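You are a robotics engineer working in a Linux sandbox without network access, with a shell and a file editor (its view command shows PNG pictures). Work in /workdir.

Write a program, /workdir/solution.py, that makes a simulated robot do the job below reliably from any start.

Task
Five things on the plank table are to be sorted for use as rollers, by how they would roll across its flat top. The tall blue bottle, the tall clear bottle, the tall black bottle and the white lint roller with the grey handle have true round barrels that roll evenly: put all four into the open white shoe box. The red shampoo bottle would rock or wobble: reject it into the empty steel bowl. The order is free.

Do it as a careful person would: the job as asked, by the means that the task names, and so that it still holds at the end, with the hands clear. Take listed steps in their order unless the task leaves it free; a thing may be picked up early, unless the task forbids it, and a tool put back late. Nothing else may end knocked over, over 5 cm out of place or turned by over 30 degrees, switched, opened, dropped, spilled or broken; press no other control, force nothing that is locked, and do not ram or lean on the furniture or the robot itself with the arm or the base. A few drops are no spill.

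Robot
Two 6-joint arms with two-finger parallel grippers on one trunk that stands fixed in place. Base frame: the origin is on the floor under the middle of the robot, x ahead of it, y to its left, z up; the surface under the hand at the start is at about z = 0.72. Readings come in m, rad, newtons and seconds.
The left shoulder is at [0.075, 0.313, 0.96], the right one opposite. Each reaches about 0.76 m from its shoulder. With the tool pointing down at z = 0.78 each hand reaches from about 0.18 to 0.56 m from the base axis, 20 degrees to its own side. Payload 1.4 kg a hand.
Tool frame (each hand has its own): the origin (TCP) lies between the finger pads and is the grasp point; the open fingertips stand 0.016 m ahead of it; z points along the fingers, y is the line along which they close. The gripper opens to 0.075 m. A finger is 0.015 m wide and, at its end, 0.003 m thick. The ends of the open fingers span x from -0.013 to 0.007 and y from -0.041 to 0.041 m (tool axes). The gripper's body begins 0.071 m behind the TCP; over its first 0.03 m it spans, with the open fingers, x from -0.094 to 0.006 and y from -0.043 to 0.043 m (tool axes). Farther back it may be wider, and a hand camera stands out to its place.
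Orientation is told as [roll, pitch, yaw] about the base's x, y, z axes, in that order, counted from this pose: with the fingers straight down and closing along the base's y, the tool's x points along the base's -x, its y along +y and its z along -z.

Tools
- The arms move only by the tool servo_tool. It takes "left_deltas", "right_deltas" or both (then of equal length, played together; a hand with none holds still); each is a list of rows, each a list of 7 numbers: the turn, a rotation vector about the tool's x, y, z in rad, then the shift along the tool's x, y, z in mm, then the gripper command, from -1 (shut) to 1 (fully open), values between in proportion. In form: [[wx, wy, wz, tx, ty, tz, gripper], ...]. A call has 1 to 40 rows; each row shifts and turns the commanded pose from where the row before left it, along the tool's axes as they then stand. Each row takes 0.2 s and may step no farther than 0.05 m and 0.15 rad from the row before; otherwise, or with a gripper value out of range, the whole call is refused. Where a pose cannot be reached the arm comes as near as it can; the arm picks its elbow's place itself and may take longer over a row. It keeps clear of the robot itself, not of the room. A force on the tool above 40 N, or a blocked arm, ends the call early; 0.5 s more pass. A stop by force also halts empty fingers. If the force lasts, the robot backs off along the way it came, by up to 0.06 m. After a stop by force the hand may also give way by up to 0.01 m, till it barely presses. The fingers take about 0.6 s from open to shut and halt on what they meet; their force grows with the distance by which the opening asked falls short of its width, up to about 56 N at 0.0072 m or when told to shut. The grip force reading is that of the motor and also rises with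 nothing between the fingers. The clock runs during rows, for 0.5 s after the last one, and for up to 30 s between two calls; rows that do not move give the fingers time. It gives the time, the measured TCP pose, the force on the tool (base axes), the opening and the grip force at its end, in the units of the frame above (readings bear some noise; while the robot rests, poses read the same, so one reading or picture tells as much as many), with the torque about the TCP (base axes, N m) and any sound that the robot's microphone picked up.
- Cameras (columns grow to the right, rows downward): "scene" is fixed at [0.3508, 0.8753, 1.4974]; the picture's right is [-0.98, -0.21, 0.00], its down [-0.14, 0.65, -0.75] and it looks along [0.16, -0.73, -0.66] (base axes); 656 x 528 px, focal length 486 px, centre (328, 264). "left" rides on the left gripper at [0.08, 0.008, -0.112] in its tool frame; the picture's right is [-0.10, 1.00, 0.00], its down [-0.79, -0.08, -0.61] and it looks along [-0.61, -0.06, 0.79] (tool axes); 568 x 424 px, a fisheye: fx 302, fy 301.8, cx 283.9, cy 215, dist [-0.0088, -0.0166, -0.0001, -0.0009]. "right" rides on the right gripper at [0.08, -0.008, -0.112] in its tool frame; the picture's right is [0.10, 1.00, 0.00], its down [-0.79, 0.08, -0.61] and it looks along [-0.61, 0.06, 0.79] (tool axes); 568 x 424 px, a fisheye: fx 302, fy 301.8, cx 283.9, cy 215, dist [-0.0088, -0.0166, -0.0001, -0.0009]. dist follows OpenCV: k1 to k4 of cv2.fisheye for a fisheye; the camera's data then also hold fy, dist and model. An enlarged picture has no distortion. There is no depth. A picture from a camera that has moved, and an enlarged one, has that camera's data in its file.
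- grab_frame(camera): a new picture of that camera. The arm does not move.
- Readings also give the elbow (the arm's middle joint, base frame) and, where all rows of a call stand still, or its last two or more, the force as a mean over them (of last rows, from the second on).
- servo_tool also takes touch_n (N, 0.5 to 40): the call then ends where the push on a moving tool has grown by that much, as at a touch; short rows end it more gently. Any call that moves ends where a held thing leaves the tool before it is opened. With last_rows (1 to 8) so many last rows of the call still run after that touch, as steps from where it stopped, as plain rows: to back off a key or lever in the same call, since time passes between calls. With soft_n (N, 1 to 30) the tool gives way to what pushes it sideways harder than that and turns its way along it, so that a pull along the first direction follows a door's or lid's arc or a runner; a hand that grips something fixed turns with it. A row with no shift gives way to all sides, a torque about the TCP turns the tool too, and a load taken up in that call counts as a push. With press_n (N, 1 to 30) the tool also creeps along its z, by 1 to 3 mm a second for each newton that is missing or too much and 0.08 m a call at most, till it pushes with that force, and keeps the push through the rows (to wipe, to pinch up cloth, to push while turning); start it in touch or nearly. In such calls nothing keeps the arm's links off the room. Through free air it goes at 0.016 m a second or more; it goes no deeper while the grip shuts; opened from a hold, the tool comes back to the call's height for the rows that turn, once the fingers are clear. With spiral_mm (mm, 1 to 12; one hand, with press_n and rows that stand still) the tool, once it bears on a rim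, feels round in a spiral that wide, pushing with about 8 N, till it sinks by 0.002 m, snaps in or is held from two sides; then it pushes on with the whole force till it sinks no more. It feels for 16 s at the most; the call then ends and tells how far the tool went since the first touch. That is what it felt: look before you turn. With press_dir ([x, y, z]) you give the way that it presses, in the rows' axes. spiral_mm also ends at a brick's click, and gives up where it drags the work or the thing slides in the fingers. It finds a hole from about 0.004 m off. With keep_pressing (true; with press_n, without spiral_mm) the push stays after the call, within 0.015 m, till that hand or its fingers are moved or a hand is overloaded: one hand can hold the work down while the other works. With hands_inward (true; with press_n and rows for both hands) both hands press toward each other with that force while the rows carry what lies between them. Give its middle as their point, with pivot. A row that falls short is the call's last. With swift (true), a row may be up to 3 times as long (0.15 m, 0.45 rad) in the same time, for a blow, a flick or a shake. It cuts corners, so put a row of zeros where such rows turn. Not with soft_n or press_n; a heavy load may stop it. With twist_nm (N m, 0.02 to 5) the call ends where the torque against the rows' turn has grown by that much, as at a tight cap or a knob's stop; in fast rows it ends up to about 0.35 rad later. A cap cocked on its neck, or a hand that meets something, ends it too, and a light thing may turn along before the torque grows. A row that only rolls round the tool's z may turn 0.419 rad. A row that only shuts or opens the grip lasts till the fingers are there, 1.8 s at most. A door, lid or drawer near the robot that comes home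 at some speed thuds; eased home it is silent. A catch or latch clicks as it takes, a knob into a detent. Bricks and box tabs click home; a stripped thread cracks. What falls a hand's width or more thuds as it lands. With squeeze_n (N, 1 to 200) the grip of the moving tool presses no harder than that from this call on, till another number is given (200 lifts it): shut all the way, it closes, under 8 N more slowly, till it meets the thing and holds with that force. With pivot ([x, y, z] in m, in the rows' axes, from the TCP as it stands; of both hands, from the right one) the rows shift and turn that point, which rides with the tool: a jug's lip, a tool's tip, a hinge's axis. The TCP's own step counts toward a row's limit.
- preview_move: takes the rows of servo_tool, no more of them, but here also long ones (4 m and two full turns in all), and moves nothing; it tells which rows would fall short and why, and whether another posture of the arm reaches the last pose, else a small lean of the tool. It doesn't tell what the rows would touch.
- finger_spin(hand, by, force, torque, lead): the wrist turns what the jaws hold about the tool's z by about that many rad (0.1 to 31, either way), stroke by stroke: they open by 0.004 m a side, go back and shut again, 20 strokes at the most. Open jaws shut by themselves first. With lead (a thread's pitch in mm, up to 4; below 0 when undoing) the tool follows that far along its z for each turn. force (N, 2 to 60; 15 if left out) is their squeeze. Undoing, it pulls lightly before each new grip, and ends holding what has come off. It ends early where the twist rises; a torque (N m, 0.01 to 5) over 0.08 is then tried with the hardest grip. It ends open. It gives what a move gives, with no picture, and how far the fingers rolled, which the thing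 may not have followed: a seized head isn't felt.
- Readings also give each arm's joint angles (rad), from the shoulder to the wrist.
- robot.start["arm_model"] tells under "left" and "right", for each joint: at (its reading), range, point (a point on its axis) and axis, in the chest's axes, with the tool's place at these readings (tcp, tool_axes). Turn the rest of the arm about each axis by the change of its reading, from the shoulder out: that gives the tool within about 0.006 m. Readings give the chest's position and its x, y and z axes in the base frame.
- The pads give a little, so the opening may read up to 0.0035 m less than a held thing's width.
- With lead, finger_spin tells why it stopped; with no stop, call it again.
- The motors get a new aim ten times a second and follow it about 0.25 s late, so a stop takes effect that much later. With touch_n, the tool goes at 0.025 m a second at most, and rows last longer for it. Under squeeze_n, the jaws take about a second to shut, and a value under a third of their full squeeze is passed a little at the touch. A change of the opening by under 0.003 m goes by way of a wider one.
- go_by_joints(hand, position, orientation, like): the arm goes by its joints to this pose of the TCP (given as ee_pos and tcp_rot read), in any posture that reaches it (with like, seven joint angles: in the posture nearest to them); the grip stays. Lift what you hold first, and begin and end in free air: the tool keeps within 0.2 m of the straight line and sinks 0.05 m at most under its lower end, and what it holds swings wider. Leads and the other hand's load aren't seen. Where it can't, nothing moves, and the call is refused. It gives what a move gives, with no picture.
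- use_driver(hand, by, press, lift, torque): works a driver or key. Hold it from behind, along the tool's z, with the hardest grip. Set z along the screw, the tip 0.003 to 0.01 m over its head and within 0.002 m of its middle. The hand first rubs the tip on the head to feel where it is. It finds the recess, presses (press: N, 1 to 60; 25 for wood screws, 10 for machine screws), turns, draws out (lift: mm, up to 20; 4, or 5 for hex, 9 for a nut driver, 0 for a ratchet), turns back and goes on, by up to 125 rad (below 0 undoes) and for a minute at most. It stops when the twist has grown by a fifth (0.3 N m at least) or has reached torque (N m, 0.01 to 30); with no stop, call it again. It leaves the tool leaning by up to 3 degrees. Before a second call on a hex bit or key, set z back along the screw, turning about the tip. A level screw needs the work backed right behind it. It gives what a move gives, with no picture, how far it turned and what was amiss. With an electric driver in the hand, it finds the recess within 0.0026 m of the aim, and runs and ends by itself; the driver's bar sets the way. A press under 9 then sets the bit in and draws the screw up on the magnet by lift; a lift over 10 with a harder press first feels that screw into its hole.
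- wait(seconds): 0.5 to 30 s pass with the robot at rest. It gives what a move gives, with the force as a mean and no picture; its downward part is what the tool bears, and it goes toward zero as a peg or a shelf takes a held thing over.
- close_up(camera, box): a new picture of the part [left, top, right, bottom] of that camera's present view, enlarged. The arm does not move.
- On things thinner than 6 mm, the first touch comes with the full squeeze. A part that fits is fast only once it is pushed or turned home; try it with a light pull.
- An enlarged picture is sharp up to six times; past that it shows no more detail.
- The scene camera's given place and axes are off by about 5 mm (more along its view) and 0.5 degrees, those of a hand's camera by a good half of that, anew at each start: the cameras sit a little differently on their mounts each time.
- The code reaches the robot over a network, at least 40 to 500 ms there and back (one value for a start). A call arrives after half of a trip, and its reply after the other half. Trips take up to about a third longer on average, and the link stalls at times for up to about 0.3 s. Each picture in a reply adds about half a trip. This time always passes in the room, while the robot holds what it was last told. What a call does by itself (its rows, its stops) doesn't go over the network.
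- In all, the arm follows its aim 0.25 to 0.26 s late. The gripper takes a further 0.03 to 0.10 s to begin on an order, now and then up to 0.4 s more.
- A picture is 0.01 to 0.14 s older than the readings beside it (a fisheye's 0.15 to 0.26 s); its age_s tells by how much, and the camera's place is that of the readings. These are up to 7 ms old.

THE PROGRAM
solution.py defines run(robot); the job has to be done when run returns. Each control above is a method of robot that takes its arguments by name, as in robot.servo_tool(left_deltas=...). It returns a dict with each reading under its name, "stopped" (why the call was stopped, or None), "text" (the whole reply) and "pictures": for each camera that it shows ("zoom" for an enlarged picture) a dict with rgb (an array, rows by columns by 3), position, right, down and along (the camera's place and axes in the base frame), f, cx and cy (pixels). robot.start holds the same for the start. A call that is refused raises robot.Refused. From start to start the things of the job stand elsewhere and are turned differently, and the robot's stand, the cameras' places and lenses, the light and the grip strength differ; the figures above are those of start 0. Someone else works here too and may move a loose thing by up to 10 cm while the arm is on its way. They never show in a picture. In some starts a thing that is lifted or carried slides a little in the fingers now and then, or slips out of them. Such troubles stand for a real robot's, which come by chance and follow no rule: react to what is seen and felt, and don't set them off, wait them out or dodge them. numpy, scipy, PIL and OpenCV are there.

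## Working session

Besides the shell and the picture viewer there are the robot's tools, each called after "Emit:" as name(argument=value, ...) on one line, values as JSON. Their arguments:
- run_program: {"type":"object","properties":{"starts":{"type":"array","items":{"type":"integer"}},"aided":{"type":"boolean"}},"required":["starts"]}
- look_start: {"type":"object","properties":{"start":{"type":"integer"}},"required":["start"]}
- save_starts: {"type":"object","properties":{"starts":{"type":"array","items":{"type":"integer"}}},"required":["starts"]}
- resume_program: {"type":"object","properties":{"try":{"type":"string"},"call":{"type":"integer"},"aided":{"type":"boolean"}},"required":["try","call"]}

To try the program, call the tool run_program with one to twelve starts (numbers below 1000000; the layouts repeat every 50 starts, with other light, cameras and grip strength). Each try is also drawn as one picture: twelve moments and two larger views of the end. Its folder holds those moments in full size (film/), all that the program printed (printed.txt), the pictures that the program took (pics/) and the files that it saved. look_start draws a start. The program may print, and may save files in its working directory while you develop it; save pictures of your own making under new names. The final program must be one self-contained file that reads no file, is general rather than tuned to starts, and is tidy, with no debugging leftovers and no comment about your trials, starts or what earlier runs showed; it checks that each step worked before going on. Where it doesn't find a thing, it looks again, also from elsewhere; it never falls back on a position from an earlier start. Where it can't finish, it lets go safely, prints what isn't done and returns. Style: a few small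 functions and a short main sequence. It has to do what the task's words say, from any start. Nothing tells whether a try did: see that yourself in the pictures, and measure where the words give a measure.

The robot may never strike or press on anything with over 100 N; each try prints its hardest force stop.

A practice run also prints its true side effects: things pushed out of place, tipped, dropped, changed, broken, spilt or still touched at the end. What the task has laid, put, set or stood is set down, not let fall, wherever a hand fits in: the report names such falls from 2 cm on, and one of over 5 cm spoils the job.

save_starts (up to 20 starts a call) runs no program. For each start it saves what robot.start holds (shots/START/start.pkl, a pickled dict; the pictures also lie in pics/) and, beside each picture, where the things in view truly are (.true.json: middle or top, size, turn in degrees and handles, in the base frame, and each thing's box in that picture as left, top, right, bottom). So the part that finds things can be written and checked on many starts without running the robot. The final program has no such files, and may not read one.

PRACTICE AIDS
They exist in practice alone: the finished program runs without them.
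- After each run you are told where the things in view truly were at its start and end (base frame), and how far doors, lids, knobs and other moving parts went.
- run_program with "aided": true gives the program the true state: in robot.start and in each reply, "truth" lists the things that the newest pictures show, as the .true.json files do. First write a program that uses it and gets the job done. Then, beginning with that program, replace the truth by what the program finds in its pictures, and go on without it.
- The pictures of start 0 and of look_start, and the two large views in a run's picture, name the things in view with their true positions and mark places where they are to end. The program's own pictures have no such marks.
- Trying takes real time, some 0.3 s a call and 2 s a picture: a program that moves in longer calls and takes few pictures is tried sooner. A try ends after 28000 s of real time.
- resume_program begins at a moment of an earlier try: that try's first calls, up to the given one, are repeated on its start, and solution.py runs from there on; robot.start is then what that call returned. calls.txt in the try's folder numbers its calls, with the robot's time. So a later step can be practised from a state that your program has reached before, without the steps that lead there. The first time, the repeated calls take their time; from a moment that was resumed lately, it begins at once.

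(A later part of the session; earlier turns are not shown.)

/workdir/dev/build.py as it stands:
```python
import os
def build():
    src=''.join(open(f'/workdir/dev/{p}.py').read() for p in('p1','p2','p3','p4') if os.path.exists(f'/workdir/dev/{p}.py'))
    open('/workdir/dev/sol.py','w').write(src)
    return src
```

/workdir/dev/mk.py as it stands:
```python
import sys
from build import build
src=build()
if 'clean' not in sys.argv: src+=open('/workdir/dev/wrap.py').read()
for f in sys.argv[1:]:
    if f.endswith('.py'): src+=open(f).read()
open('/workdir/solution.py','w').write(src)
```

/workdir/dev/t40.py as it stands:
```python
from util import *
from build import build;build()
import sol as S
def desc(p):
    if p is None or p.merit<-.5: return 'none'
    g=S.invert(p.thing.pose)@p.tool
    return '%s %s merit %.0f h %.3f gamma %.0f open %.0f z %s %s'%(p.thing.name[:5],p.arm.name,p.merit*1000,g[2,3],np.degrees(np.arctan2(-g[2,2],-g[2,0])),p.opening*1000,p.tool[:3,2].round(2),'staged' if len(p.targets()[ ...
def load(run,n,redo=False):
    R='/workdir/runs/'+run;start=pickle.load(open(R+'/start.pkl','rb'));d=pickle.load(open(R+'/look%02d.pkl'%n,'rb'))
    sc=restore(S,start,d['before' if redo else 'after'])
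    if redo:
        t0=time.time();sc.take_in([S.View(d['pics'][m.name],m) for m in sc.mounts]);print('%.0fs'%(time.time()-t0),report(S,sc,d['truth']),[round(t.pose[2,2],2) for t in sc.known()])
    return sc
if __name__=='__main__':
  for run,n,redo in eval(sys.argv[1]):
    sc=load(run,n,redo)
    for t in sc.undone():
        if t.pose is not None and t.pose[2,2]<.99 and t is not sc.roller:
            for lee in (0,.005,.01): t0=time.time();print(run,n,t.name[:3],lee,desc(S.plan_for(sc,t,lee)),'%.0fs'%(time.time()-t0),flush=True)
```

```bash
cd /workdir/dev; cat p2.py
```

```text
# ---------------------------------------------------------------- moving

BACK = 0.07  # from so far behind a grip the hand comes in straight
SLACK = 0.018  # so much of a command the joints' friction swallows when the arm turns back


class Setback(Exception):
    """A step that didn't work; the job goes on from a fresh look."""


def read_pose(reply, name):
    pose = shift(reply[name + "_ee_pos"])
    pose[:3, :3] = Rotation.from_euler("xyz", reply[name + "_tcp_rot"]).as_matrix() @ np.diag([-1, 1, -1])
    return pose


class Arm:
    """An arm with its camera. error: six joint offsets, the hand's play, and how the camera is off its seat."""

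    PLAY, SEAT = [0.005] * 3 + [0.0015] * 3, [0.004] * 3 + [0.002] * 3
    SPREAD = np.array([0.01, 0.013, 0.011, 0.055, 0.025, 0.045] + PLAY + SEAT)
    DRIFT, KEEP = np.array([0.0007] * 6 + PLAY + [0] * 6), np.repeat([1, 0, 1], 6)

    def __init__(self, robot, name, side):
        self.robot, self.name, self.side, self.error = robot, name, side, np.zeros(18)
        self.shoulder = np.array([0.06, 0.3 * side, 0.96])
        self.note(robot.start)
        self.aim, self.opening, self.lookout = self.reading, OPEN, None

    def note(self, reply):
        self.reading, self.width = read_pose(reply, self.name), reply[self.name + "_gripper_width"]

    def base(self, error=None):
        """Where the arm truly begins: whatever the joints' offsets, a hand that points down is about as read."""
        offsets = (self.error if error is None else error)[..., :6]
        return self.shoulder + (chain(0 * Z, DOWN)[-1] - chain(0 * Z, DOWN + offsets)[-1])[..., :3, 3]

    def pose(self, error=None):
        """Where the hand truly is."""
        error = self.error if error is None else error
        joints = joints_for(self.shoulder, self.reading) + error[..., :6]
        return chain(self.base(error), joints)[-1] @ nudge(np.eye(4), error[..., 6:12])

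    def as_read(self, pose):
        """What the readings show when the hand truly has this pose."""
        joints = joints_for(self.base(), pose @ invert(nudge(np.eye(4), self.error[6:12])))
        return chain(self.shoulder, joints - self.error[:6])[-1]

    def correction(self, error):
        return self.pose(error) @ nudge(np.eye(4), error[..., 12:]) @ invert(self.reading)

    def balls(self, steps):
        return arm_balls(self.base(), joints_for(self.base(), self.pose()), self.width, steps)

    def send(self, aims, **options):
        """Lead the commanded pose through these aims, a row for each; returns why it was stopped, if it was."""
        aims, self.lookout = np.concatenate([self.aim[None], aims, aims[-1:]]), None
        steps = invert(aims[:-1]) @ aims[1:]
        rows = np.column_stack([Rotation.from_matrix(steps[:, :3, :3]).as_rotvec(), 1000 * steps[:, :3, 3],
                                np.full(len(steps), 2 * self.opening / OPEN - 1)])
        for first in range(0, len(rows), 40):
            reply = self.robot.servo_tool(**{self.name + "_deltas": rows[first:first + 40].tolist()}, **options)
            self.note(reply)
            if reply["stopped"]:
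                break
        self.aim = aims[apart(aims, self.reading).argmin() if reply["stopped"] else -1]
        reset = "out of reach" in reply["text"] or "now the measured" in reply["text"]
        if reset or apart(self.aim, self.reading) > 0.045:
            self.aim = self.reading
        return reply["stopped"]

    def follow(self, way, **options):
        """Go along way(s), s from 0 to 1, in short rows that start and end gently."""
        for count in range(3, 200):
            aims = way((1 - np.cos(np.linspace(0, np.pi, count + 1))) / 2)
            steps = twist_between(aims[:-1], aims[1:])
            if norm(steps[:, :3]).max() < 0.12 and norm(steps[:, 3:]).max() < (0.005 if options else 0.03):
                break
        stopped = self.send(aims[1:], **options)
        if stopped and not options:
            raise Setback(stopped)
        return stopped

    def glide(self, aim, **options):
        start, twist = self.aim, twist_between(self.aim, aim)
        return self.follow(lambda s: nudge(start, s[:, None] * twist), **options)

    def lag(self):
        """How far the soft joints rest off the command. It holds for as long as the arm moves the same way."""
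        return twist_between(self.aim, self.reading)

    def head_for(self, pose, lag, **options):
        return self.glide(nudge(self.as_read(pose), -lag), **options)

    def grip(self, opening, **options):
        self.opening = opening
        self.send(self.aim[None], **options)

    def let_go(self, opening):
        self.grip(opening)
        self.glide(shift(SLACK * Z) @ self.aim @ shift(-BACK * Z))

    def is_empty(self):
        return self.width < 0.012

    def check_hold(self):
        if self.is_empty():
            raise Setback(f"the {self.name} hand has lost its load")


# ---------------------------------------------------------------- keeping track

class Scene:
    """Where the things and the hands are. cov is the joint uncertainty of all mounts' errors and all poses."""

    def __init__(self, robot):
        self.robot = robot
        self.arms = [Arm(robot, "left", 1), Arm(robot, "right", -1)]
        self.mounts = [Mount("scene", robot.start["pictures"]["scene"]), *self.arms]
        self.box = Box("shoe box", (0.311, 0.191, 0.116))
        self.bowl = Round("steel bowl", [(0, 0.058), (0.05, 0.088), (0.054, 0.097), (0.056, 0.097)], [(0, WHITE)],
                          [(0.0545, 1), (0.0545, -1)], hollow=True)
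        self.shampoo = bottle("red shampoo bottle", 0.151, 0.101, 0.034, 0.015, DUSKY, RED)
        self.roller = lint_roller("lint roller")
        clear = bottle("clear bottle", 0.201, 0.132, 0.0297, 0.016, GREY)
        black = bottle("black bottle", 0.221, 0.145, 0.0297, 0.016, BLACK)
        blue = bottle("blue bottle", 0.241, 0.157, 0.0297, 0.016, BLUE)
        self.jobs = [self.shampoo, clear, black, blue, self.roller]
        self.things = [blue, self.shampoo, self.bowl, self.box, black, self.roller, clear]
        self.held = self.holder = self.in_hand = None
        self.clutter, self.views, self.last_seen, self.failed_grips = np.zeros((0, 4)), [], {}, []
        self.forget()

    def forget(self):
        for thing in self.things:
            thing.pose = None
        for mount in self.mounts:
            mount.error = 0 * mount.SPREAD
        spreads = [mount.SPREAD for mount in self.mounts] + [np.ones(6)] * len(self.things)
        stops = np.cumsum([len(spread) for spread in spreads])
        self.parts = dict(zip(self.mounts + self.things, map(slice, [0, *stops], stops)))
        self.cov, self.moved, self.table = np.diag(np.concatenate(spreads)) ** 2, np.zeros(stops[-1]), (AREA[0], 0)

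    def on_table(self, points, margin):
        near_edge, middle_line = self.table
        return (points[:, 0] > near_edge + margin) & (np.abs(points[:, 1] - middle_line) < TABLE_WIDTH / 2 - margin)

    def known(self, but=None):
        return [thing for thing in self.things if thing.pose is not None and thing is not but]

    def vessel(self, thing):
        return self.bowl if thing is self.shampoo else self.box

    def is_done(self, thing):
        vessel = self.vessel(thing)
        return thing.pose is not None and vessel.pose is not None and vessel.contains(middle(thing))

    def undone(self):
        return [thing for thing in self.jobs if not self.is_done(thing)]

    def within(self, point, measure):
        """measure(vessel) for points in the box or bowl, 0 for points elsewhere."""
        vessels = [thing for thing in self.known() if thing.hollow]
        return sum((measure(vessel) * vessel.contains(point) for vessel in vessels), np.zeros(point.shape[:-1]))

    def is_in_vessel(self, point):
        return self.within(point, lambda vessel: 1) > 0

    def room(self, arm, thing):
        """The room left to an arm that handles this thing."""
        others = [balls_of(other, other.pose) for other in self.known(but=thing)]
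        return Room(np.vstack([self.clutter, *others, *(other.balls(2) for other in self.arms if other is not arm)]))

    def cover(self, views, things):
        arms = [arm.balls(6) for arm in self.arms]
        for thing in things:
            balls = np.vstack(arms + [balls_of(other, other.pose) for other in self.known(but=thing)])
            for view in views:
                view.cover(thing, balls)

    def loosen(self, owner, keep, spread):
        """Keep so much of what is known about a mount or a thing, and add this uncertainty."""
        part = self.parts[owner]
        self.cov[part] *= np.reshape(keep, (-1, 1))
        self.cov[:, part] *= keep
        self.cov[part, part] += np.diag(spread) ** 2
        self.moved[part] *= keep

    def play(self, thing):
        """How a thing may turn and shift between two looks: one that stands or lies stays on its floor."""
        if thing is self.held:
            return np.array([0.008, 0.012, 0.008, 0.001, 0.0006, 0.001])
        if 0.05 < abs(thing.pose[2, 2]) < 0.999:
            return np.array([0.03] * 3 + [0.002] * 3)
        heading = 0.015 if thing is self.box or thing.pose[2, 2] < 0.5 else 1e-5
        return np.array([1e-5, 1e-5, heading, 0.002, 0.002, 1e-5])

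    def place(self, thing, pose):
        """Begin to track a thing anew from this pose."""
        thing.pose = pose
        if thing is self.held:
            self.in_hand = invert(self.holder.pose()) @ pose
        self.loosen(thing, 0, self.play(thing) * (3 if thing is self.held else 15))

    def hold(self, arm, thing):
        self.holder, self.held = arm, thing
        self.place(thing, thing.pose)

    def release(self, pose):
        thing, self.held = self.held, None
        self.place(thing, pose)

    def pose_after(self, thing, steps):
        """A thing's pose with the unknowns changed by these steps; a held one turns about the pads."""
        step = steps[..., self.parts[thing]]
        if thing is self.held:
            hand = self.holder.pose(self.holder.error + steps[..., self.parts[self.holder]])
            return hand @ nudge(np.eye(4), step) @ self.in_hand
        return nudge(thing.pose, step)

    def correct(self, step):
        self.moved += step
        for thing in self.known():
            thing.pose = self.pose_after(thing, step)
        for mount in self.mounts:
            mount.error = mount.error + step[self.parts[mount]]
        if self.held:
            self.in_hand = invert(self.holder.pose()) @ self.held.pose

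    def compare(self, view, things, reach):
        """For the outline points in a view: how they move with each unknown, how far they miss, and their weights."""
        trials, columns = 1e-3 * np.eye(len(self.cov) + 1, len(self.cov), -1), []
        back = invert(view.camera(view.mount.error + trials[:, self.parts[view.mount]]))
        for thing in things:
            seen_as = back @ self.pose_after(thing, trials)
            points, normals, misses, weights = view.misses(thing, seen_as[0], reach)
            pixels = view.pixels(apply(seen_as, points))
            columns.append(np.vstack([dot(pixels[1:] - pixels[0], normals) / 1e-3, misses, weights]))
        *slopes, misses, weights = np.hstack(columns)
        return np.array(slopes), misses, weights

    def fit(self, views):
        """Draw the outlines onto the edges by moving things and cameras; returns the new uncertainty."""
        self.cover(views, self.known())
        stiffness = np.linalg.inv(self.cov)
        for reach in (0.008, 0.006, 0.004, 0.003, 0.003, 0.002, 0.002):
            normal, pull = stiffness.copy(), -stiffness @ self.moved
            for view in views if self.known() else []:
                slopes, misses, weights = self.compare(view, self.known(), reach)
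                normal += slopes * weights @ slopes.T
                pull += slopes @ (weights * misses)
            self.correct(np.linalg.solve(normal, pull))
        return np.linalg.inv(normal)

    def line_up(self, view, cov):
        """Bring a view roughly into line with the known things, searching the ways it is least sure of."""
        def score(draws, fineness):
            steps = draws @ ways
            back = invert(view.camera(view.mount.error + steps[:, self.parts[view.mount]]))
            shown, matched = sum(view.match(thing, back @ self.pose_after(thing, steps), 0.01 * fineness)
                                 for thing in things)
            return matched - 0.35 * shown - 0.01 * dot(draws, draws)

        things, root = self.known(), np.linalg.cholesky(cov).T
        if things:
            self.cover([view], things)
            turns, sizes, _ = np.linalg.svd(root @ self.compare(view, things, 0.002)[0], full_matrices=False)
            ways = turns.T[:8] @ root
            draws = np.vstack([np.zeros(8), 1.5 * RANDOM.normal(size=(int(np.clip(30 * sizes[0], 500, 6000)), 8))])
            self.correct(climb(score, draws, 0.4 * np.eye(8), 5, 32) @ ways)

    def guesses(self, thing):
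        """Batches of places to try a thing at, the likeliest first, each with the spread to refine it by."""
        def spots(step, headings, tilts):
            places = grid(np.arange(*AREA[:2], step), np.arange(*AREA[2:], step), headings, tilts)
            return places[self.on_table(places, 0.025)]

        def propped(places):
            """Those places at which the thing is in a vessel or leans toward one close by."""
            x, y, heading, tilt = places.T
            out = 0.6 * thing.length * np.sin(tilt) * np.sign(np.cos(tilt))
            top = np.column_stack([x + out * np.cos(heading), y + out * np.sin(heading), 0 * x])
            return places[self.is_in_vessel(places[:, :3]) | self.is_in_vessel(top)]

        standing = spots(0.009, [0], [0]), [0.004, 0.004, 0, 0]
        lying = spots(0.02, np.arange(0, 2 * np.pi, 0.26), [np.pi / 2]), [0.008, 0.008, 0.1, 0]
        leaning = spots(0.02, np.arange(0, 2 * np.pi, 0.35), [0.1, 0.3, 0.55, 0.8, 1.05, 1.3, 1.85, 2.1])
        leaning = propped(leaning), [0.008, 0.008, 0.12, 0.1]
        turned = spots(0.02, np.arange(0, np.pi, 0.13), [0]), [0.008, 0.008, 0.05, 0]
        if thing.hollow:
            return [standing if thing is self.bowl else turned]
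        return [lying, leaning, standing] if thing is self.roller else [standing, lying, leaning]

    def search(self, views, thing):
        """The best pose for a thing on the table, and the evidence for it; far from where it was takes more."""
        def poses(places):
            floor = self.within(places[..., :3], lambda vessel: 0 if thing.hollow else FLOOR)
            return resting(thing, places, TABLE + floor)

        def score(places, fineness):
            tried = poses(places)
            taken = sum(ramp(norm(middle(thing, tried) - middle(other)), 0.05, 0.03)
                        for other in self.known(but=thing) if not (thing.hollow or other.hollow))
            far = ramp(norm(places[:, :2] - self.last_seen[thing]), 0.12, 0.4) if thing in self.last_seen else 0.3
            leaning = np.abs(np.sin(2 * places[:, 3])) > 0.01
            return evidence(views, thing, tried, 0.008 * fineness) - taken - len(views) * (0.1 * far + 0.06 * leaning)

        found = (-1.0, None)
        for places, spread in self.guesses(thing):
            if len(places) and found[0] < 0.2 * len(views):
                place = climb(score, places, np.diag(spread))[None]
                found = max(found, (score(place, 0.3)[0], poses(place)[0]), key=lambda pair: pair[0])
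        return found

    def follow(self, views, thing):
        """Take a pose close by for a thing if that fits clearly better; a held one swings and slides in the pads."""
        def poses(draws):
            return self.pose_after(thing, draws * spread @ np.eye(len(self.cov))[self.parts[thing]])

        def score(draws, fineness):
            return evidence(views, thing, poses(draws), 0.006 * fineness) - 0.02 * dot(draws, draws)

        spread = self.play(thing) * ([4, 25, 4, 6, 2, 6] if thing is self.held else 7)
        best = climb(score, RANDOM.normal(size=(2000 if thing is self.held else 400, 6)), 0.25 * np.eye(6), 3, 16)
        if score(best, 0.5) > score(0 * best, 0.5) + (0.15 if thing is self.held else 0.08):
            self.place(thing, poses(best))

    def update(self, views, things):
        """Look for those of the things that these views don't show where they were."""
        for thing in things:
            self.cover(views, [thing])
            if thing.pose is not None:
                self.follow(views, thing)
            shown, matched = (1, 0.35) if thing.pose is None else tally(views, thing, thing.pose, 0.0024)
            if matched < 0.58 * shown and shown > 0.3 and thing is not self.held:
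                value, pose = self.search(views, thing)
                if value > max(matched - 0.35 * shown, 0) + 0.15:
                    self.place(thing, pose)
                elif matched < 0.25 * shown:
                    thing.pose = None

    def wood_at(self, views, points):
        """In how many views each point is in the open, and in how many of these it has the colour of the planks."""
        self.cover(views, [None])
        counts = np.zeros((2, len(points)))
        for view in views:
            index = view.index(view.pixels(apply(invert(view.camera()), points)))
            counts += (view.depths[None][index] > 2) * np.stack([np.ones(len(points)), view.tints[BROWN][index]])
        return counts

    def find_table(self, views):
        def wood_on(table):
            self.table = table
            return self.on_table(spots, 0) @ (wooden - 0.55 * shown)

        spots = grid(np.arange(0.2, 0.7, 0.01), np.arange(-0.85, 0.85, 0.01), [TABLE])
        shown, wooden = self.wood_at(views, spots)
        self.table = max(grid(np.arange(0.245, 0.6, 0.01), np.arange(-0.205, 0.2, 0.01)), key=wood_on)

    def find_clutter(self, views):
        """Stack balls on the table where, away from the things, no view shows the planks."""
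        axes = np.arange(*AREA[:2], 0.01), np.arange(*AREA[2:], 0.01), TABLE + np.arange(6) * 0.03
        points = grid(*axes)
        shown, wooden = self.wood_at(views[1:], points)[0], self.wood_at(views, points)[1]
        near = Room(ball for thing in self.known() for ball in balls_of(thing, thing.pose))
        away = (near.gap(points) > 0.05) & ~self.is_in_vessel(points)
        solid = ((shown > 0) & (wooden < 0.5) & away & self.on_table(points, 0.03)).reshape(*map(len, axes)).cumprod(2)
        solid = cv2.morphologyEx(np.uint8(solid), cv2.MORPH_OPEN, np.ones((3, 3)))
        points = points.reshape(*solid.shape, 3)[::2, ::2][solid[::2, ::2] > 0]
        self.clutter = np.column_stack([points, np.full(len(points), 0.015)])

    def find_things(self, views):
        """With nothing known: begin from each view in turn, and keep what then fits all views best."""
        tries = []
        for order in (views[first:] + views[:first] for first in range(len(views))):
            self.forget()
            for count, view in enumerate(order):
                self.line_up(view, self.fit(order[:count]))
                self.update(order[:count + 1], self.things[:4])
            self.fit(views)
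            self.find_table(views)
            self.update(views, self.things)
            self.fit(views)
            value = sum(evidence(views, thing, thing.pose, 0.003) for thing in self.known())
            tries.append((value, self.table, self.moved, {thing: thing.pose for thing in self.known()}))
        self.forget()
        _, self.table, moved, poses = max(tries, key=lambda found: found[0])
        self.correct(moved)
        for thing, pose in poses.items():
            self.place(thing, pose)

    def take_in(self, views):
        """Bring all that is known up to date with these views."""
        for mount in self.mounts:
            mount.error = mount.error * mount.KEEP
            self.loosen(mount, mount.KEEP, mount.DRIFT)
        for thing in self.known():
            self.loosen(thing, 1, self.play(thing))
        self.correct(0 * self.moved)
        if len(self.known()) < 4 and not self.held:
            self.find_things(views)
        for count, view in enumerate(views):
            self.line_up(view, self.fit(views[:count]))
        self.fit(views)
        self.update(views, self.things)
        self.cov, self.views = self.fit(views), views
        self.moved[:] = 0
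        self.last_seen.update({thing: middle(thing)[:2] for thing in self.known()})

    def look(self):
        self.views = []
        self.take_in([View(self.robot.grab_frame(camera=mount.name)["pictures"][mount.name], mount)
                      for mount in self.mounts])
```

```bash
cd /workdir/dev; cat p3.py p4.py
```

```text
# ---------------------------------------------------------------- planning

ROOMY, GOOD, TIGHT = 0.024, 0.013, 0.006  # margins to other things
BEAM_FRONT, BEAM_TOP = 0.135, 0.915  # the x and z that keep clear of the beam that carries the arms
Plan = namedtuple("Plan", "merit thing arm tool opening targets")


class Room:
    """How far each point of the work space is from the nearest of these balls, kept in whole mm."""

    LOW, CELLS, STEP, RANGE = np.array([0.1, -0.75, 0.7]), np.array([175, 300, 110]), 0.005, 0.075

    def __init__(self, balls, besides=None):
        self.gaps = besides.gaps.copy() if besides else np.full(self.CELLS, 1000 * self.RANGE, np.int8)
        for *centre, radius in balls:
            low, high = (self.cell(np.array(centre) + side * (radius + self.RANGE)) for side in (-1, 1))
            x, y, z = (np.float32(self.LOW[k] + self.STEP * np.arange(low[k], high[k]) - centre[k]) ** 2
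                       for k in range(3))
            part = self.gaps[tuple(map(slice, low, high))]
            gaps = np.sqrt(x[:, None, None] + y[:, None] + z) - np.float32(radius)
            np.minimum(part, np.rint(1000 * gaps), out=part, casting="unsafe")

    def cell(self, points):
        return np.clip((points - self.LOW) / self.STEP + 0.5, 0, self.CELLS - 1).astype(int)

    def gap(self, points):
        return self.gaps[tuple(np.moveaxis(self.cell(points), -1, 0))] / 1000

    def clearance(self, balls):
        return (self.gap(balls[..., :3]) - balls[..., 3]).min(-1)

    def ease(self, arm, joints, opening):
        """The margin that an arm has to things, to the table, to the robot and to its joints' limits, in m."""
        balls = arm_balls(arm.base(), joints, opening)
        over_table = (balls[..., 2] - balls[..., 3]).min(-1) - TABLE
        off_beam = np.maximum(balls[..., 0] - balls[..., 3] - BEAM_FRONT, balls[..., 2] - BEAM_TOP).min(-1)
        return np.min([self.clearance(balls), 4 * over_table, off_beam, 0.15 * slack(joints - arm.error[:6])], 0)


def stands(thing):
    return thing.pose[2, 2] > 0.9


def grips_of(thing, leeway=0):
    """Tool poses in a thing's frame at which only the fingers touch it, and the opening that each needs."""
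    holds = list(thing.holds)[:1 if stands(thing) else None]
    heights, angles = grid(holds, np.radians([-20, -5, 10, 25, 40, 55, 125, 140, 155, 170, 185])).T
    grips = shift(heights[:, None] * Z) @ turn(Y, np.pi / 2 + angles) @ shift(0.003 * X)
    hand = hand_balls(3)
    gaps = norm(apply(grips, hand[:, :3])[:, :, None] - thing.balls[:, :3]) - hand[:, 3:] - thing.balls[:, 3]
    clear = gaps.min((1, 2)) > GOOD
    return grips[clear], np.minimum(2 * thing.radius(heights[clear]) + 0.034 - 1.5 * leeway, OPEN)


def rise(scene, thing, poses):
    """How far a thing goes straight up from these poses, or comes straight down to them."""
    return 0.06 + scene.within(middle(thing, poses), lambda vessel: vessel.length - 0.025)


def access(scene, room, arm, thing, poses, grips, openings):
    """For each pose of a thing and each grip: the tool pose that best takes it there or leaves it, and its margin."""
    tools = poses[:, None, None] @ turn(Z, np.arange(0, 2 * np.pi, np.pi / 14)) @ grips[:, None]
    lifts = shift(rise(scene, thing, poses)[:, None, None] * np.linspace(0, 1, 3)[:, None] * Z)
    excused = 0.02 if np.array_equal(poses[0], thing.pose) else [0.008, 0.005, 0.001]
    free = (room.clearance(balls_of(thing, lifts @ poses[:, None])) + excused).min(-1)
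    margins = np.where(slack(joints_for(arm.base(), tools)) > 0, np.where(free > 0, free, -1)[:, None, None], -1)
    for grip, opening in enumerate(openings):
        pose, spin = np.nonzero(margins[:, grip] > 0)
        tool = tools[pose, grip, spin][:, None]
        way = np.concatenate([lifts[pose] @ tool, tool @ shift([-BACK / 2 * Z, -BACK * Z])], 1)
        joints = joints_for(arm.base(), way)
        margin = np.minimum(room.ease(arm, joints, opening).min(-1), np.minimum(free[pose], ROOMY))
        margins[pose, grip, spin] = margin - 0.001 * norm(joints[:, 0, 4:])
    best = margins.argmax(-1)
    return np.take_along_axis(tools, best[..., None, None, None], 2)[:, :, 0], margins.max(-1)


def goals_for(scene, thing):
    """The poses that a thing may end in, and a small bonus for those that keep the box's handiest corner free."""
    vessel = scene.vessel(thing)
    if vessel.pose is None:
        raise Setback(f"the {vessel.name} is out of sight")
    if thing is scene.shampoo:
        spots = grid([-0.01, 0, 0.01], [-0.01, 0, 0.01], [FLOOR])
        return vessel.pose @ shift(spots), -0.3 * norm(spots[:, :2])
    x, y = vessel.half - thing.width - 0.018
    poses = vessel.pose @ shift(grid(np.linspace(-x, x, 11), np.linspace(-y, y, 4), [FLOOR]))
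    corners = apply(vessel.pose, grid([-1, 1], [-1, 1], [0]) * [*vessel.half, 0])
    far = norm(poses[:, :3, 3] - corners[norm(corners - scene.arms[0].shoulder).argmin()])
    return poses, 0.02 * (far - far.max()) * (thing is not scene.roller)


def prospects(scene, thing, poses):
    """For each pose of a thing in its vessel: the least margin with which the others can then go in, one by one."""
    def margins(room, other, poses):
        return np.array([access(scene, room, arm, other, poses, *grips_of(other))[1].max(1) for arm in scene.arms])

    rest = [other for other in scene.undone()
            if other in scene.known(but=thing) and scene.vessel(other) is scene.vessel(thing)]
    fixed = Room(np.vstack([balls_of(other, other.pose) for other in scene.known(but=thing) if other not in rest]))
    able = {other: margins(fixed, other, other.pose[None]) > TIGHT for other in rest}
    least = np.full(len(poses), ROOMY)
    for number, pose in enumerate(poses):
        room = Room(balls_of(thing, pose), fixed)
        for other in rest:
            goals, bonus = goals_for(scene, other)
            margin = np.where(able[other], margins(room, other, goals), 0).max(0).clip(0, 0.018)
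            best = (margin + bonus).argmax()
            least[number], room = min(least[number], margin[best]), Room(balls_of(other, goals[best]), room)
    return least


def stages_for(scene, thing):
    """Poses on the table close to where a thing is: standing, and if it lies now, lying turned every way."""
    near = np.arange(-2, 3)
    places = np.vstack([grid(near * 0.035, near * 0.035, np.arange(0, 2 * np.pi, np.pi / 8), [np.pi / 2]),
                        grid(near * 0.06, near * 0.06, [0], [0])]) + [*middle(thing)[:2], 0, 0]
    poses = resting(thing, places)
    outside = ~scene.is_in_vessel(places[:, :3])
    natural = poses[:, 2, 2] > thing.pose[2, 2] - 0.5
    return poses[outside & natural & scene.on_table(poses[:, :3, 3], 0.04) & scene.on_table(places, 0.06)]


def merit(margins, bonus):
    return np.where(margins > TIGHT, margins + bonus[:, None], -1)


def plan_for(scene, thing, leeway):
    """How to move a thing. The plan's targets() gives the poses to bring it to and a bonus for each.

    Where no grip both takes it up and sets it into its vessel, it is first put down handier on the table.
    With leeway the fingers open less wide, and may come that much closer to its neighbours as they take it.
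    """
    grips, openings = grips_of(thing, leeway)
    rooms = [scene.room(arm, thing) for arm in scene.arms]

    def reach(poses):
        tools, margins = zip(*(access(scene, room, arm, thing, poses, grips, openings)
                               for room, arm in zip(rooms, scene.arms)))
        return np.array(tools), np.array(margins)

    def plan(margins, targets):
        margins = merit(np.minimum(now, margins), targets()[1]).max(1)
        arm, grip = np.unravel_index(margins.argmax(), margins.shape)
        return Plan(margins.max(), thing, scene.arms[arm], tools[arm, 0, grip], openings[grip], targets)

    tools, now = reach(thing.pose[None])
    now += leeway
    for failed in scene.failed_grips:
        now -= 0.005 * ramp(apart(failed, tools.reshape(-1, 4, 4)), 0.08, 0).reshape(now.shape)
    goals, bonus = goals_for(scene, thing)
    last = reach(goals)[1]
    usable, outlook = last.max((0, 2)) > TIGHT, np.zeros(len(goals))
    outlook[usable] = prospects(scene, thing, goals[usable])
    bonus = bonus + 1.5 * (np.minimum(outlook, 0.018) - 0.018)
    direct = plan(last, lambda: (goals_for(scene, thing)[0], bonus))
    if direct.merit > (-0.5 if stands(thing) else GOOD):
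        return direct
    stages = stages_for(scene, thing)
    between, finish = reach(stages)[1], merit(last, bonus - bonus.max()).max(1, keepdims=True)
    onward = merit(np.minimum(between, finish), np.zeros(len(stages))).max((0, 2))
    onward += bonus.max() - ROOMY - 0.02 * norm(middle(thing, stages) - middle(thing))
    staged = plan(between, lambda: (stages, onward))
    return staged if staged.merit > direct.merit + 0.004 else direct


def choose(scene, things, leeway):
    """The first good plan for one of the things, else the best one; the roller goes in last if it can."""
    plans = []
    for thing in things:
        if thing.pose is None or scene.vessel(thing).pose is None or thing is scene.roller and plans:
            continue
        plan = plan_for(scene, thing, leeway)
        if plan.merit > GOOD:
            return plan
        if plan.merit > -0.5:
            plans.append(plan)
    return max(plans, key=lambda plan: plan.merit, default=None)


def travel(scene, arm, end):
    """Go to a pose by the joints, bending the way round whatever stands between; a load goes low and straight."""
    room, offsets, shares = scene.room(arm, scene.held), arm.error[:6], np.linspace(0, 1, 28)
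    aim, start, goal = joints_for(arm.shoulder, np.array([arm.aim, arm.reading, arm.as_read(end)])) + offsets

    def joints(bends, s, first):
        waves = np.sin(np.pi * s[:, None] * [1, 2, 3])
        return first + s[:, None] * (goal - first) + waves @ bends.reshape(*bends.shape[:-1], 3, 6)

    def margins_and_detour(bends):
        way = joints(bends, shares, start)
        margins = room.ease(arm, way, max(arm.width, arm.opening))
        if not scene.held:
            return margins, 0
        poses = chain(arm.base(), way)[-1] @ scene.in_hand
        load, steps = balls_of(scene.held, poses), np.diff(poses[..., :3, :], axis=-3)
        height = (load[..., 2] - load[..., 3]).min(-1) - TABLE
        detour = norm(steps[..., 3]).sum(-1) + 0.25 * norm(steps[..., 2]).sum(-1) + 2 * height.mean(-1)
        return np.min([margins, room.clearance(load), height + 0.01], 0), detour

    def score(bends, _):
        margins, detour = margins_and_detour(bends)
        return -((1 - margins / 0.04).clip(0) ** 3).sum(-1) - 7 * detour - 0.04 * dot(bends / scale, bends / scale)

    def keeps(margin):
        """Whether the way keeps this margin, but for the stretches where it leaves or enters a tighter spot."""
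        now, gain = margins_and_detour(bends)[0], 0.4 * margin * apart(arm.pose(), end) / 0.1
        near_ends = np.minimum(now[0] + gain * shares, now[-1] + gain * shares[::-1])
        return (now + 0.003 >= np.minimum(near_ends, margin)).all()

    bends, scale = np.zeros(18), np.outer([1, 0.5, 0.25], [0.15, 0.2, 0.25, 0.3, 0.25, 0.2]).ravel()
    for wanted in (0.032, 0.026, 0.02, 0.015, 0.01):
        if not keeps(wanted):
            tried = np.vstack([bends, RANDOM.normal(size=(500, 18)) * scale])
            bends = climb(score, tried, 0.4 * np.diag(scale), 6, 24)
    margins = margins_and_detour(bends)[0]
    if margins.min() < min(0.003, margins[[0, -1]].min() - 0.003):
        raise Setback(f"the {arm.name} arm finds no free way")
    arm.follow(lambda s: chain(arm.shoulder, joints(bends, s, aim) - offsets)[-1])


# ---------------------------------------------------------------- the job

# The left hand's x, y, z, heading and lean when it looks over the table; the right one mirrors it.
LOOKOUTS = [(0.28, 0.28, 1.07, -0.57, 0.45), (0.39, 0.17, 1.12, -0.1, 0.65), (0.37, 0.38, 1.07, -0.7, 0.65)]
ROUNDS = 24


def go_to_lookout(scene, number):
    x, y, z, heading, lean = LOOKOUTS[number]
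    for arm in scene.arms:
        if arm.lookout != number:
            arm.opening = OPEN
            travel(scene, arm, shift([x, y * arm.side, z]) @ turn(Z, 0.14 + heading * arm.side) @ turn(Y, np.pi - lean))
            arm.lookout = number


def survey(scene, first):
    """Look over the table with the hands clear, from this lookout; from the others too if something is missing."""
    for number in np.roll(range(len(LOOKOUTS)), -first):
        go_to_lookout(scene, number)
        scene.look()
        if len(scene.known()) == len(scene.things):
            break
    scene.find_clutter(scene.views)
    go_to_lookout(scene, 0)


def look_again(scene, needed):
    """Look, and give up the step if something has been moved since it was planned."""
    before = {thing: ends(thing) for thing in scene.known(but=scene.held)}
    scene.look()
    for thing, points in before.items():
        if thing is needed if thing.pose is None else norm(ends(thing) - points).max() > 0.018:
            raise Setback(f"the {thing.name} is not where it was")


def reach_for(scene, arm, thing, grip):
    """Bring the open fingers round a thing. Each pass shows the lag to allow for in the next; the first stops short."""
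    lag = np.zeros(6)
    for short, tolerance in ((0.6 * BACK, 0), (0, 0.004), (0, 0.005), (0, 0.008)):
        for back in (BACK, short):
            arm.head_for(thing.pose @ grip @ shift(-back * Z), lag)
        lag = arm.lag()
        if tolerance:
            look_again(scene, thing)
        if apart(arm.pose(), thing.pose @ grip) < tolerance:
            return
    raise Setback(f"the {arm.name} hand doesn't get to the {thing.name}")


def take(scene, arm, thing, tool, opening):
    """Grip a thing with the tool at this pose, and lift it."""
    grip, arm.opening = invert(thing.pose) @ tool, opening
    travel(scene, arm, tool @ shift(-BACK * Z))
    look_again(scene, thing)
    try:
        reach_for(scene, arm, thing, grip)
        arm.grip(0, squeeze_n=thing.squeeze(grip[2, 3]))
        if abs(arm.width + 0.002 - 2 * thing.radius(grip[2, 3])) > 0.009:
            raise Setback(f"the fingers missed the {thing.name}")
    except Setback:
        arm.let_go(opening)
        raise
    scene.hold(arm, thing)
    arm.glide(shift((rise(scene, thing, thing.pose) + SLACK) * Z) @ arm.aim)
    arm.check_hold()


def set_down(scene, arm, tool, height):
    """Lower the held thing in stages, each making up for the last one's lag, then in short steps till it bears."""
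    def over():
        return arm.pose()[2, 3] - tool()[2, 3]

    for stage, look in ((height - 0.02, False), (0.045, True), (0.016, False)):
        if over() > stage + 0.004 and arm.head_for(shift(stage * Z) @ tool(), arm.lag(), touch_n=20):
            raise Setback(f"the {scene.held.name} has met something")
        if look:
            look_again(scene, scene.vessel(scene.held))
    lag = arm.lag()
    while over() > -0.02 and (arm.lag() - lag)[5] < 0.016:
        before = over()
        arm.glide(shift(-0.006 * Z) @ arm.aim)
        arm.check_hold()
        if before - over() < 0.0025 and over() < 0.014:
            return
    raise Setback(f"the {scene.held.name} doesn't come to rest")


def put(scene, arm, thing, opening, targets):
    """Carry the held thing over the best of the target poses and set it down there."""
    def tool():
        return targets()[0][best] @ spin @ invert(scene.in_hand)

    scene.look()
    poses, bonus = targets()
    tools, margins = access(scene, scene.room(arm, thing), arm, thing, poses, invert(scene.in_hand)[None], [opening])
    best = merit(margins, bonus).argmax()
    if margins[best, 0] <= TIGHT:
        raise Setback(f"there is no room for the {thing.name}")
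    spin, height = invert(poses[best]) @ tools[best, 0] @ scene.in_hand, rise(scene, thing, poses[best])
    hover = shift(height * Z) @ tool()
    travel(scene, arm, hover)
    look_again(scene, scene.vessel(thing))
    if apart(hover, shift(height * Z) @ tool()) > 0.03:
        raise Setback(f"the {thing.name} has shifted in the fingers")
    try:
        set_down(scene, arm, tool, height)
    except Setback:
        arm.glide(shift((hover[2, 3] - arm.pose()[2, 3] + SLACK) * Z) @ arm.aim)
        raise
    scene.release(targets()[0][best] @ spin)
    arm.let_go(opening)


def abandon(scene, arm, thing, opening):
    """Lower what is still in the fingers till it touches and let go; then look for the thing afresh."""
    scene.held = thing.pose = None
    if not arm.is_empty():
        height = middle(thing, arm.pose() @ scene.in_hand)[2] - TABLE
        arm.glide(shift(-height * Z) @ arm.aim, touch_n=20)
        arm.let_go(opening)
    scene.look()


def move(scene, plan):
    """Take a thing to its vessel, or to a handier pose on the table; failing that, back onto the table."""
    _, thing, arm, tool, opening, wanted = plan
    spare = stages_for(scene, thing)
    back = spare, -0.1 * apart(spare, thing.pose) + 0.01 * spare[:, 2, 2]
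    try:
        take(scene, arm, thing, tool, opening)
        for targets in [wanted] * 4 + [lambda: back] * 3:
            try:
                return put(scene, arm, thing, opening, targets)
            except Setback as setback:
                if not scene.held or arm.is_empty():
                    raise
                print(setback)
    except Setback:
        scene.failed_grips.append(tool)
        raise
    finally:
        if scene.held:
            abandon(scene, arm, thing, opening)


def run(robot):
    scene, idle = Scene(robot), 0
    for rounds_left in range(ROUNDS, -1, -1):
        try:
            survey(scene, idle)
            if not scene.undone() or not rounds_left or idle == len(LOOKOUTS):
                break
            plan = choose(scene, scene.undone(), leeway=0.005 * idle)
            idle = 0 if plan else idle + 1
            if plan:
                move(scene, plan)
        except (Setback, robot.Refused) as setback:
            print(setback)
    left = [thing.name for thing in scene.undone()]
    print("Not done: " + ", ".join(left) if left else "All five things are sorted.")
```

```bash
cd /workdir/dev; export OMP_NUM_THREADS=1; python3 -c "from build import build; build()"; (timeout 560 python3 t31.py sol 0 2 '017*' > r0.txt 2>&1 &) ; sleep 2; timeout 560 python3 t31.py sol 1 2 '017*' > r1.txt 2>&1; sleep 10; cat r0.txt r1.txt
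```

```text
017_start64 gauge max 4 end [ 2. -1.] rel med 2.6 max 3 corr med 1.0 [] jumps [('31', 9)] hz [ 2. -1.  1.  2. -4.]
017_start67 gauge max 3 end [1. 0.] rel med 4.3 max 6 corr med 1.1 [] jumps [('24', 9)] hz [ 2.  1.  1.  1. -6.]
017_start71 gauge max 2 end [ 1. -1.] rel med 1.2 max 1 corr med 1.1 [] jumps [('12', 9), ('24', 14)] hz [2. 0. 0. 1. 1. 0.]
017_start76 gauge max 2 end [ 2. -1.] rel med 1.4 max 2 corr med 1.1 [] jumps [('12', 10), ('25', 13)] hz [2. 0. 0. 0. 0.]
017_start65 gauge max 3 end [2. 0.] rel med 2.7 max 4 corr med 1.0 [] jumps [('38', 11)] hz [ 3.  1.  2.  4. -0. -1.]
017_start70 gauge max 5 end [3. 1.] rel med 1.2 max 2 corr med 1.2 [] jumps [] hz [ 3.  1.  0.  1. -0.]
017_start73 gauge max 4 end [2. 0.] rel med 1.9 max 3 corr med 1.2 [] jumps [('30', 10)] hz [3. 1. 1. 3. 5. 0.]
017_start79 gauge max 4 end [3. 1.] rel med 2.1 max 3 corr med 1.2 [] jumps [('03', 17)] hz [ 2. -0. -0.  1.  3. -0.]
```

```bash
cd /workdir/dev; export OMP_NUM_THREADS=1; (timeout 570 python3 t9.py "range(0,30,2)" > s0.txt 2>&1 &) ; sleep 2; timeout 570 python3 t9.py "range(1,30,2)" > s1.txt 2>&1; sleep 5; cat s0.txt s1.txt
```

```text
 0 18s red r g55 23/23 | cle l g25 22/23 | bla l g40 20/23 | blu l g10 17/19 | lin l g170 17/22 T0 | lin l g25 19/19
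 2 11s red r g40 23/23 | cle l g10 19/23 | bla r g10 15/16 | blu l g10 21/23 | lin l g170 16/22 T0 | lin l g25 18/18
 4 25s red r g55 23/23 | cle l g25 21/23 | bla l g25 20/23 | blu r g25 16/17 | lin l g185 20/22 T0 | lin l g40 22/23
 6 22s red r g40 23/23 | cle l g25 21/23 | bla l g25 19/23 | blu r g25 16/17 | lin l g140 14/14
 8 13s red r g55 23/23 | cle l g10 18/21 | blu l g10 19/23 | bla l g10 13/18 | lin l g155 14/23 T0 | lin l g25 16/16
10 19s red r g55 23/23 | cle l g25 20/23 | bla l g25 18/23 | blu l g10 18/23 | lin l g10 14/22 T0 | lin l g25 16/16
12 22s red r g55 23/23 | cle l g25 21/23 | bla l g25 19/23 | blu r g25 16/17 | lin l g-20 20/22 T0 | lin l g25 22/23
14 14s red r g55 23/23 | cle r g10 20/23 | bla l g10 16/21 | blu l g25 19/23 | lin l g10 16/16
16 19s red r g40 23/23 | cle l g25 21/23 | bla l g25 19/23 | blu r g25 16/17 | lin l g40 22/23
18 13s red r g55 23/23 | cle l g25 19/23 | bla r g10 20/23 | blu l g10 18/23 | lin l g25 12/16
20  9s red r g40 23/23 | cle l g10 19/23 | bla r g10 13/16 | blu l g10 18/23 | lin l g155 15/22 T0 | lin l g25 16/16
22 21s red r g55 23/23 | cle l g25 21/23 | bla r g10 19/23 | blu r g25 16/17 | lin l g170 17/23 T0 | lin l g10 19/19
24 17s red r g55 23/23 | cle l g25 20/23 | bla r g10 21/23 | blu l g25 14/17 | lin l g-20  9/22 T0 | lin l g10 18/18
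26 16s red r g55 23/24 | cle l g25 21/23 | bla l g25 19/23 | blu l g25 16/17 | lin l g10 17/17
28 10s red r g55 23/23 | cle l g25 14/16 | bla r g10 18/19 | blu l g10 21/23 | lin l g155 16/22 T0 | lin l g25 18/18
 1 13s red r g40 22/23 | cle l g10 19/23 | bla r g10 21/23 | blu l g10 13/17 | lin l g155 16/22 T0 | lin l g25 17/17
 3 18s red r g55 23/23 | cle l g25 20/23 | bla l g10 21/23 | blu l g25 14/17 | lin l g-5 15/22 T0 | lin l g10 18/18
 5 18s red r g55 23/23 | cle l g25 20/23 | bla l g25 18/23 | blu l g10 18/23 | lin l g170 15/23 T0 | lin l g40 16/16
 7 23s red r g55 23/23 | cle l g25 21/23 | bla l g25 19/23 | blu r g25 16/17 | lin l g185 16/23 T0 | lin l g40 18/18
 9 19s red r g55 23/23 | cle l g25 20/23 | bla l g25 18/23 | blu l g10 18/23 | lin l g155 15/22 T0 | lin l g40 16/16
11 18s red r g55 23/23 | cle l g25 13/23 | bla r g10 20/23 | blu l g25 18/23 | lin l g-20  4/22 T0 | lin l g10 16/16
13 25s red r g55 23/23 | bla r g10 20/23 | cle l g25 18/23 | blu l g25 15/17 | lin l g10 16/22 T0 | lin l g25 18/18
15 16s red r g25 23/23 | cle r g10 19/23 | bla l g25 18/23 | blu r g10 19/23 | lin l g10 14/22 T0 | lin l g25 16/16
17 18s red r g40 23/23 | cle l g25 21/23 | bla l g25 19/23 | blu l g25 16/17 | lin l g10 18/18
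19 13s red r g55 23/23 | cle l g25 19/23 | bla r g10 20/23 | blu l g10 18/23 | lin l g40 16/16
21 17s red r g55 23/23 | cle l g25 20/23 | bla l g25 18/23 | blu l g10 18/23 | lin l g155 14/22 T0 | lin l g40 16/16
23 10s red r g55 23/23 | cle l g10 19/23 | bla r g10 15/16 | blu l g10 21/23 | lin l g155 16/22 T0 | lin l g25 18/18
25 12s red r g55 23/23 | cle r g10 13/18 | blu l g10 19/23 | bla l g10 13/18 | lin l g170 14/22 T0 | lin l g25 16/16
27 10s red r g40 23/23 | cle l g25 20/23 | bla l g10 14/23 | blu l g10 12/17 | lin l g25 12/14
29 17s red r g55 23/23 | cle l g25 21/23 | bla l g25 20/23 | blu l g25 16/17 | lin l g155 21/22 T0 | lin l g25 22/23
```

```bash
cd /workdir/dev; export OMP_NUM_THREADS=1; ps aux --sort=-rss | head -8; free -m; python3 mk.py clean; wc -l ../solution.py; timeout 400 python3 smoke.py 2>&1 | tail -20
```

```text
USER       PID %CPU %MEM    VSZ   RSS TTY      STAT START   TIME COMMAND
root         1  0.3  0.3  66336 13960 ?        S<Ll Dec22   3:00 /process_api --firecracker-init --addr 0.0.0.0:2024 --max-ws-buffer-size 32768 --block-local-connections --log-vsock-port 5002 --control-vsock-port 5001 --listen-vsock-port 2024 --tcp-readiness-only --auth-required
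agent    24647  0.0  0.1   7112  4204 ?        R    11:55   0:00 ps aux --sort=-rss
agent      445  0.0  0.0   6028  3464 ?        Ss   Dec22   0:00 bash /dev/fd/3
agent    24643  0.0  0.0   6028  3248 ?        S    11:55   0:00 bash /dev/fd/3
agent    24648  0.0  0.0   7696  3188 ?        S    11:55   0:00 head -8
agent    24644  0.0  0.0   5768  2824 ?        S    11:55   0:00 bash /dev/fd/3
               total        used        free      shared  buff/cache   available
Mem:            3984         261        3803          13          88        3723
Swap:              0           0           0
1211 ../solution.py
All five things are sorted.
```

```bash
cd /workdir/dev; export OMP_NUM_THREADS=1; timeout 400 python3 t40.py "[('018_start108',22,1)]" 2>&1 | tail -12
```

```text
5s blu 0,0 2.2/90|red 0,0 2.4/72|ste 0,0 2.4/95|sho 1,0 1.5/89|bla 0,0 3.0/73|lin 0,0 2.0/79|cle 0,0 2.1/78 [np.float64(1.0), np.float64(1.0), np.float64(1.0), np.float64(1.0), np.float64(0.53), np.float64(0.0), np.float64(1.0)]
018_start108 22 bla 0 black left merit 7 h 0.112 gamma 10 open 75 z [ 0.32 -0.43 -0.85] staged 3s
018_start108 22 bla 0.005 black left merit 12 h 0.112 gamma 10 open 75 z [ 0.32 -0.43 -0.85] staged 3s
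018_start108 22 bla 0.01 black right merit 15 h 0.112 gamma 10 open 75 z [ 0.32  0.43 -0.84] staged 4s
```

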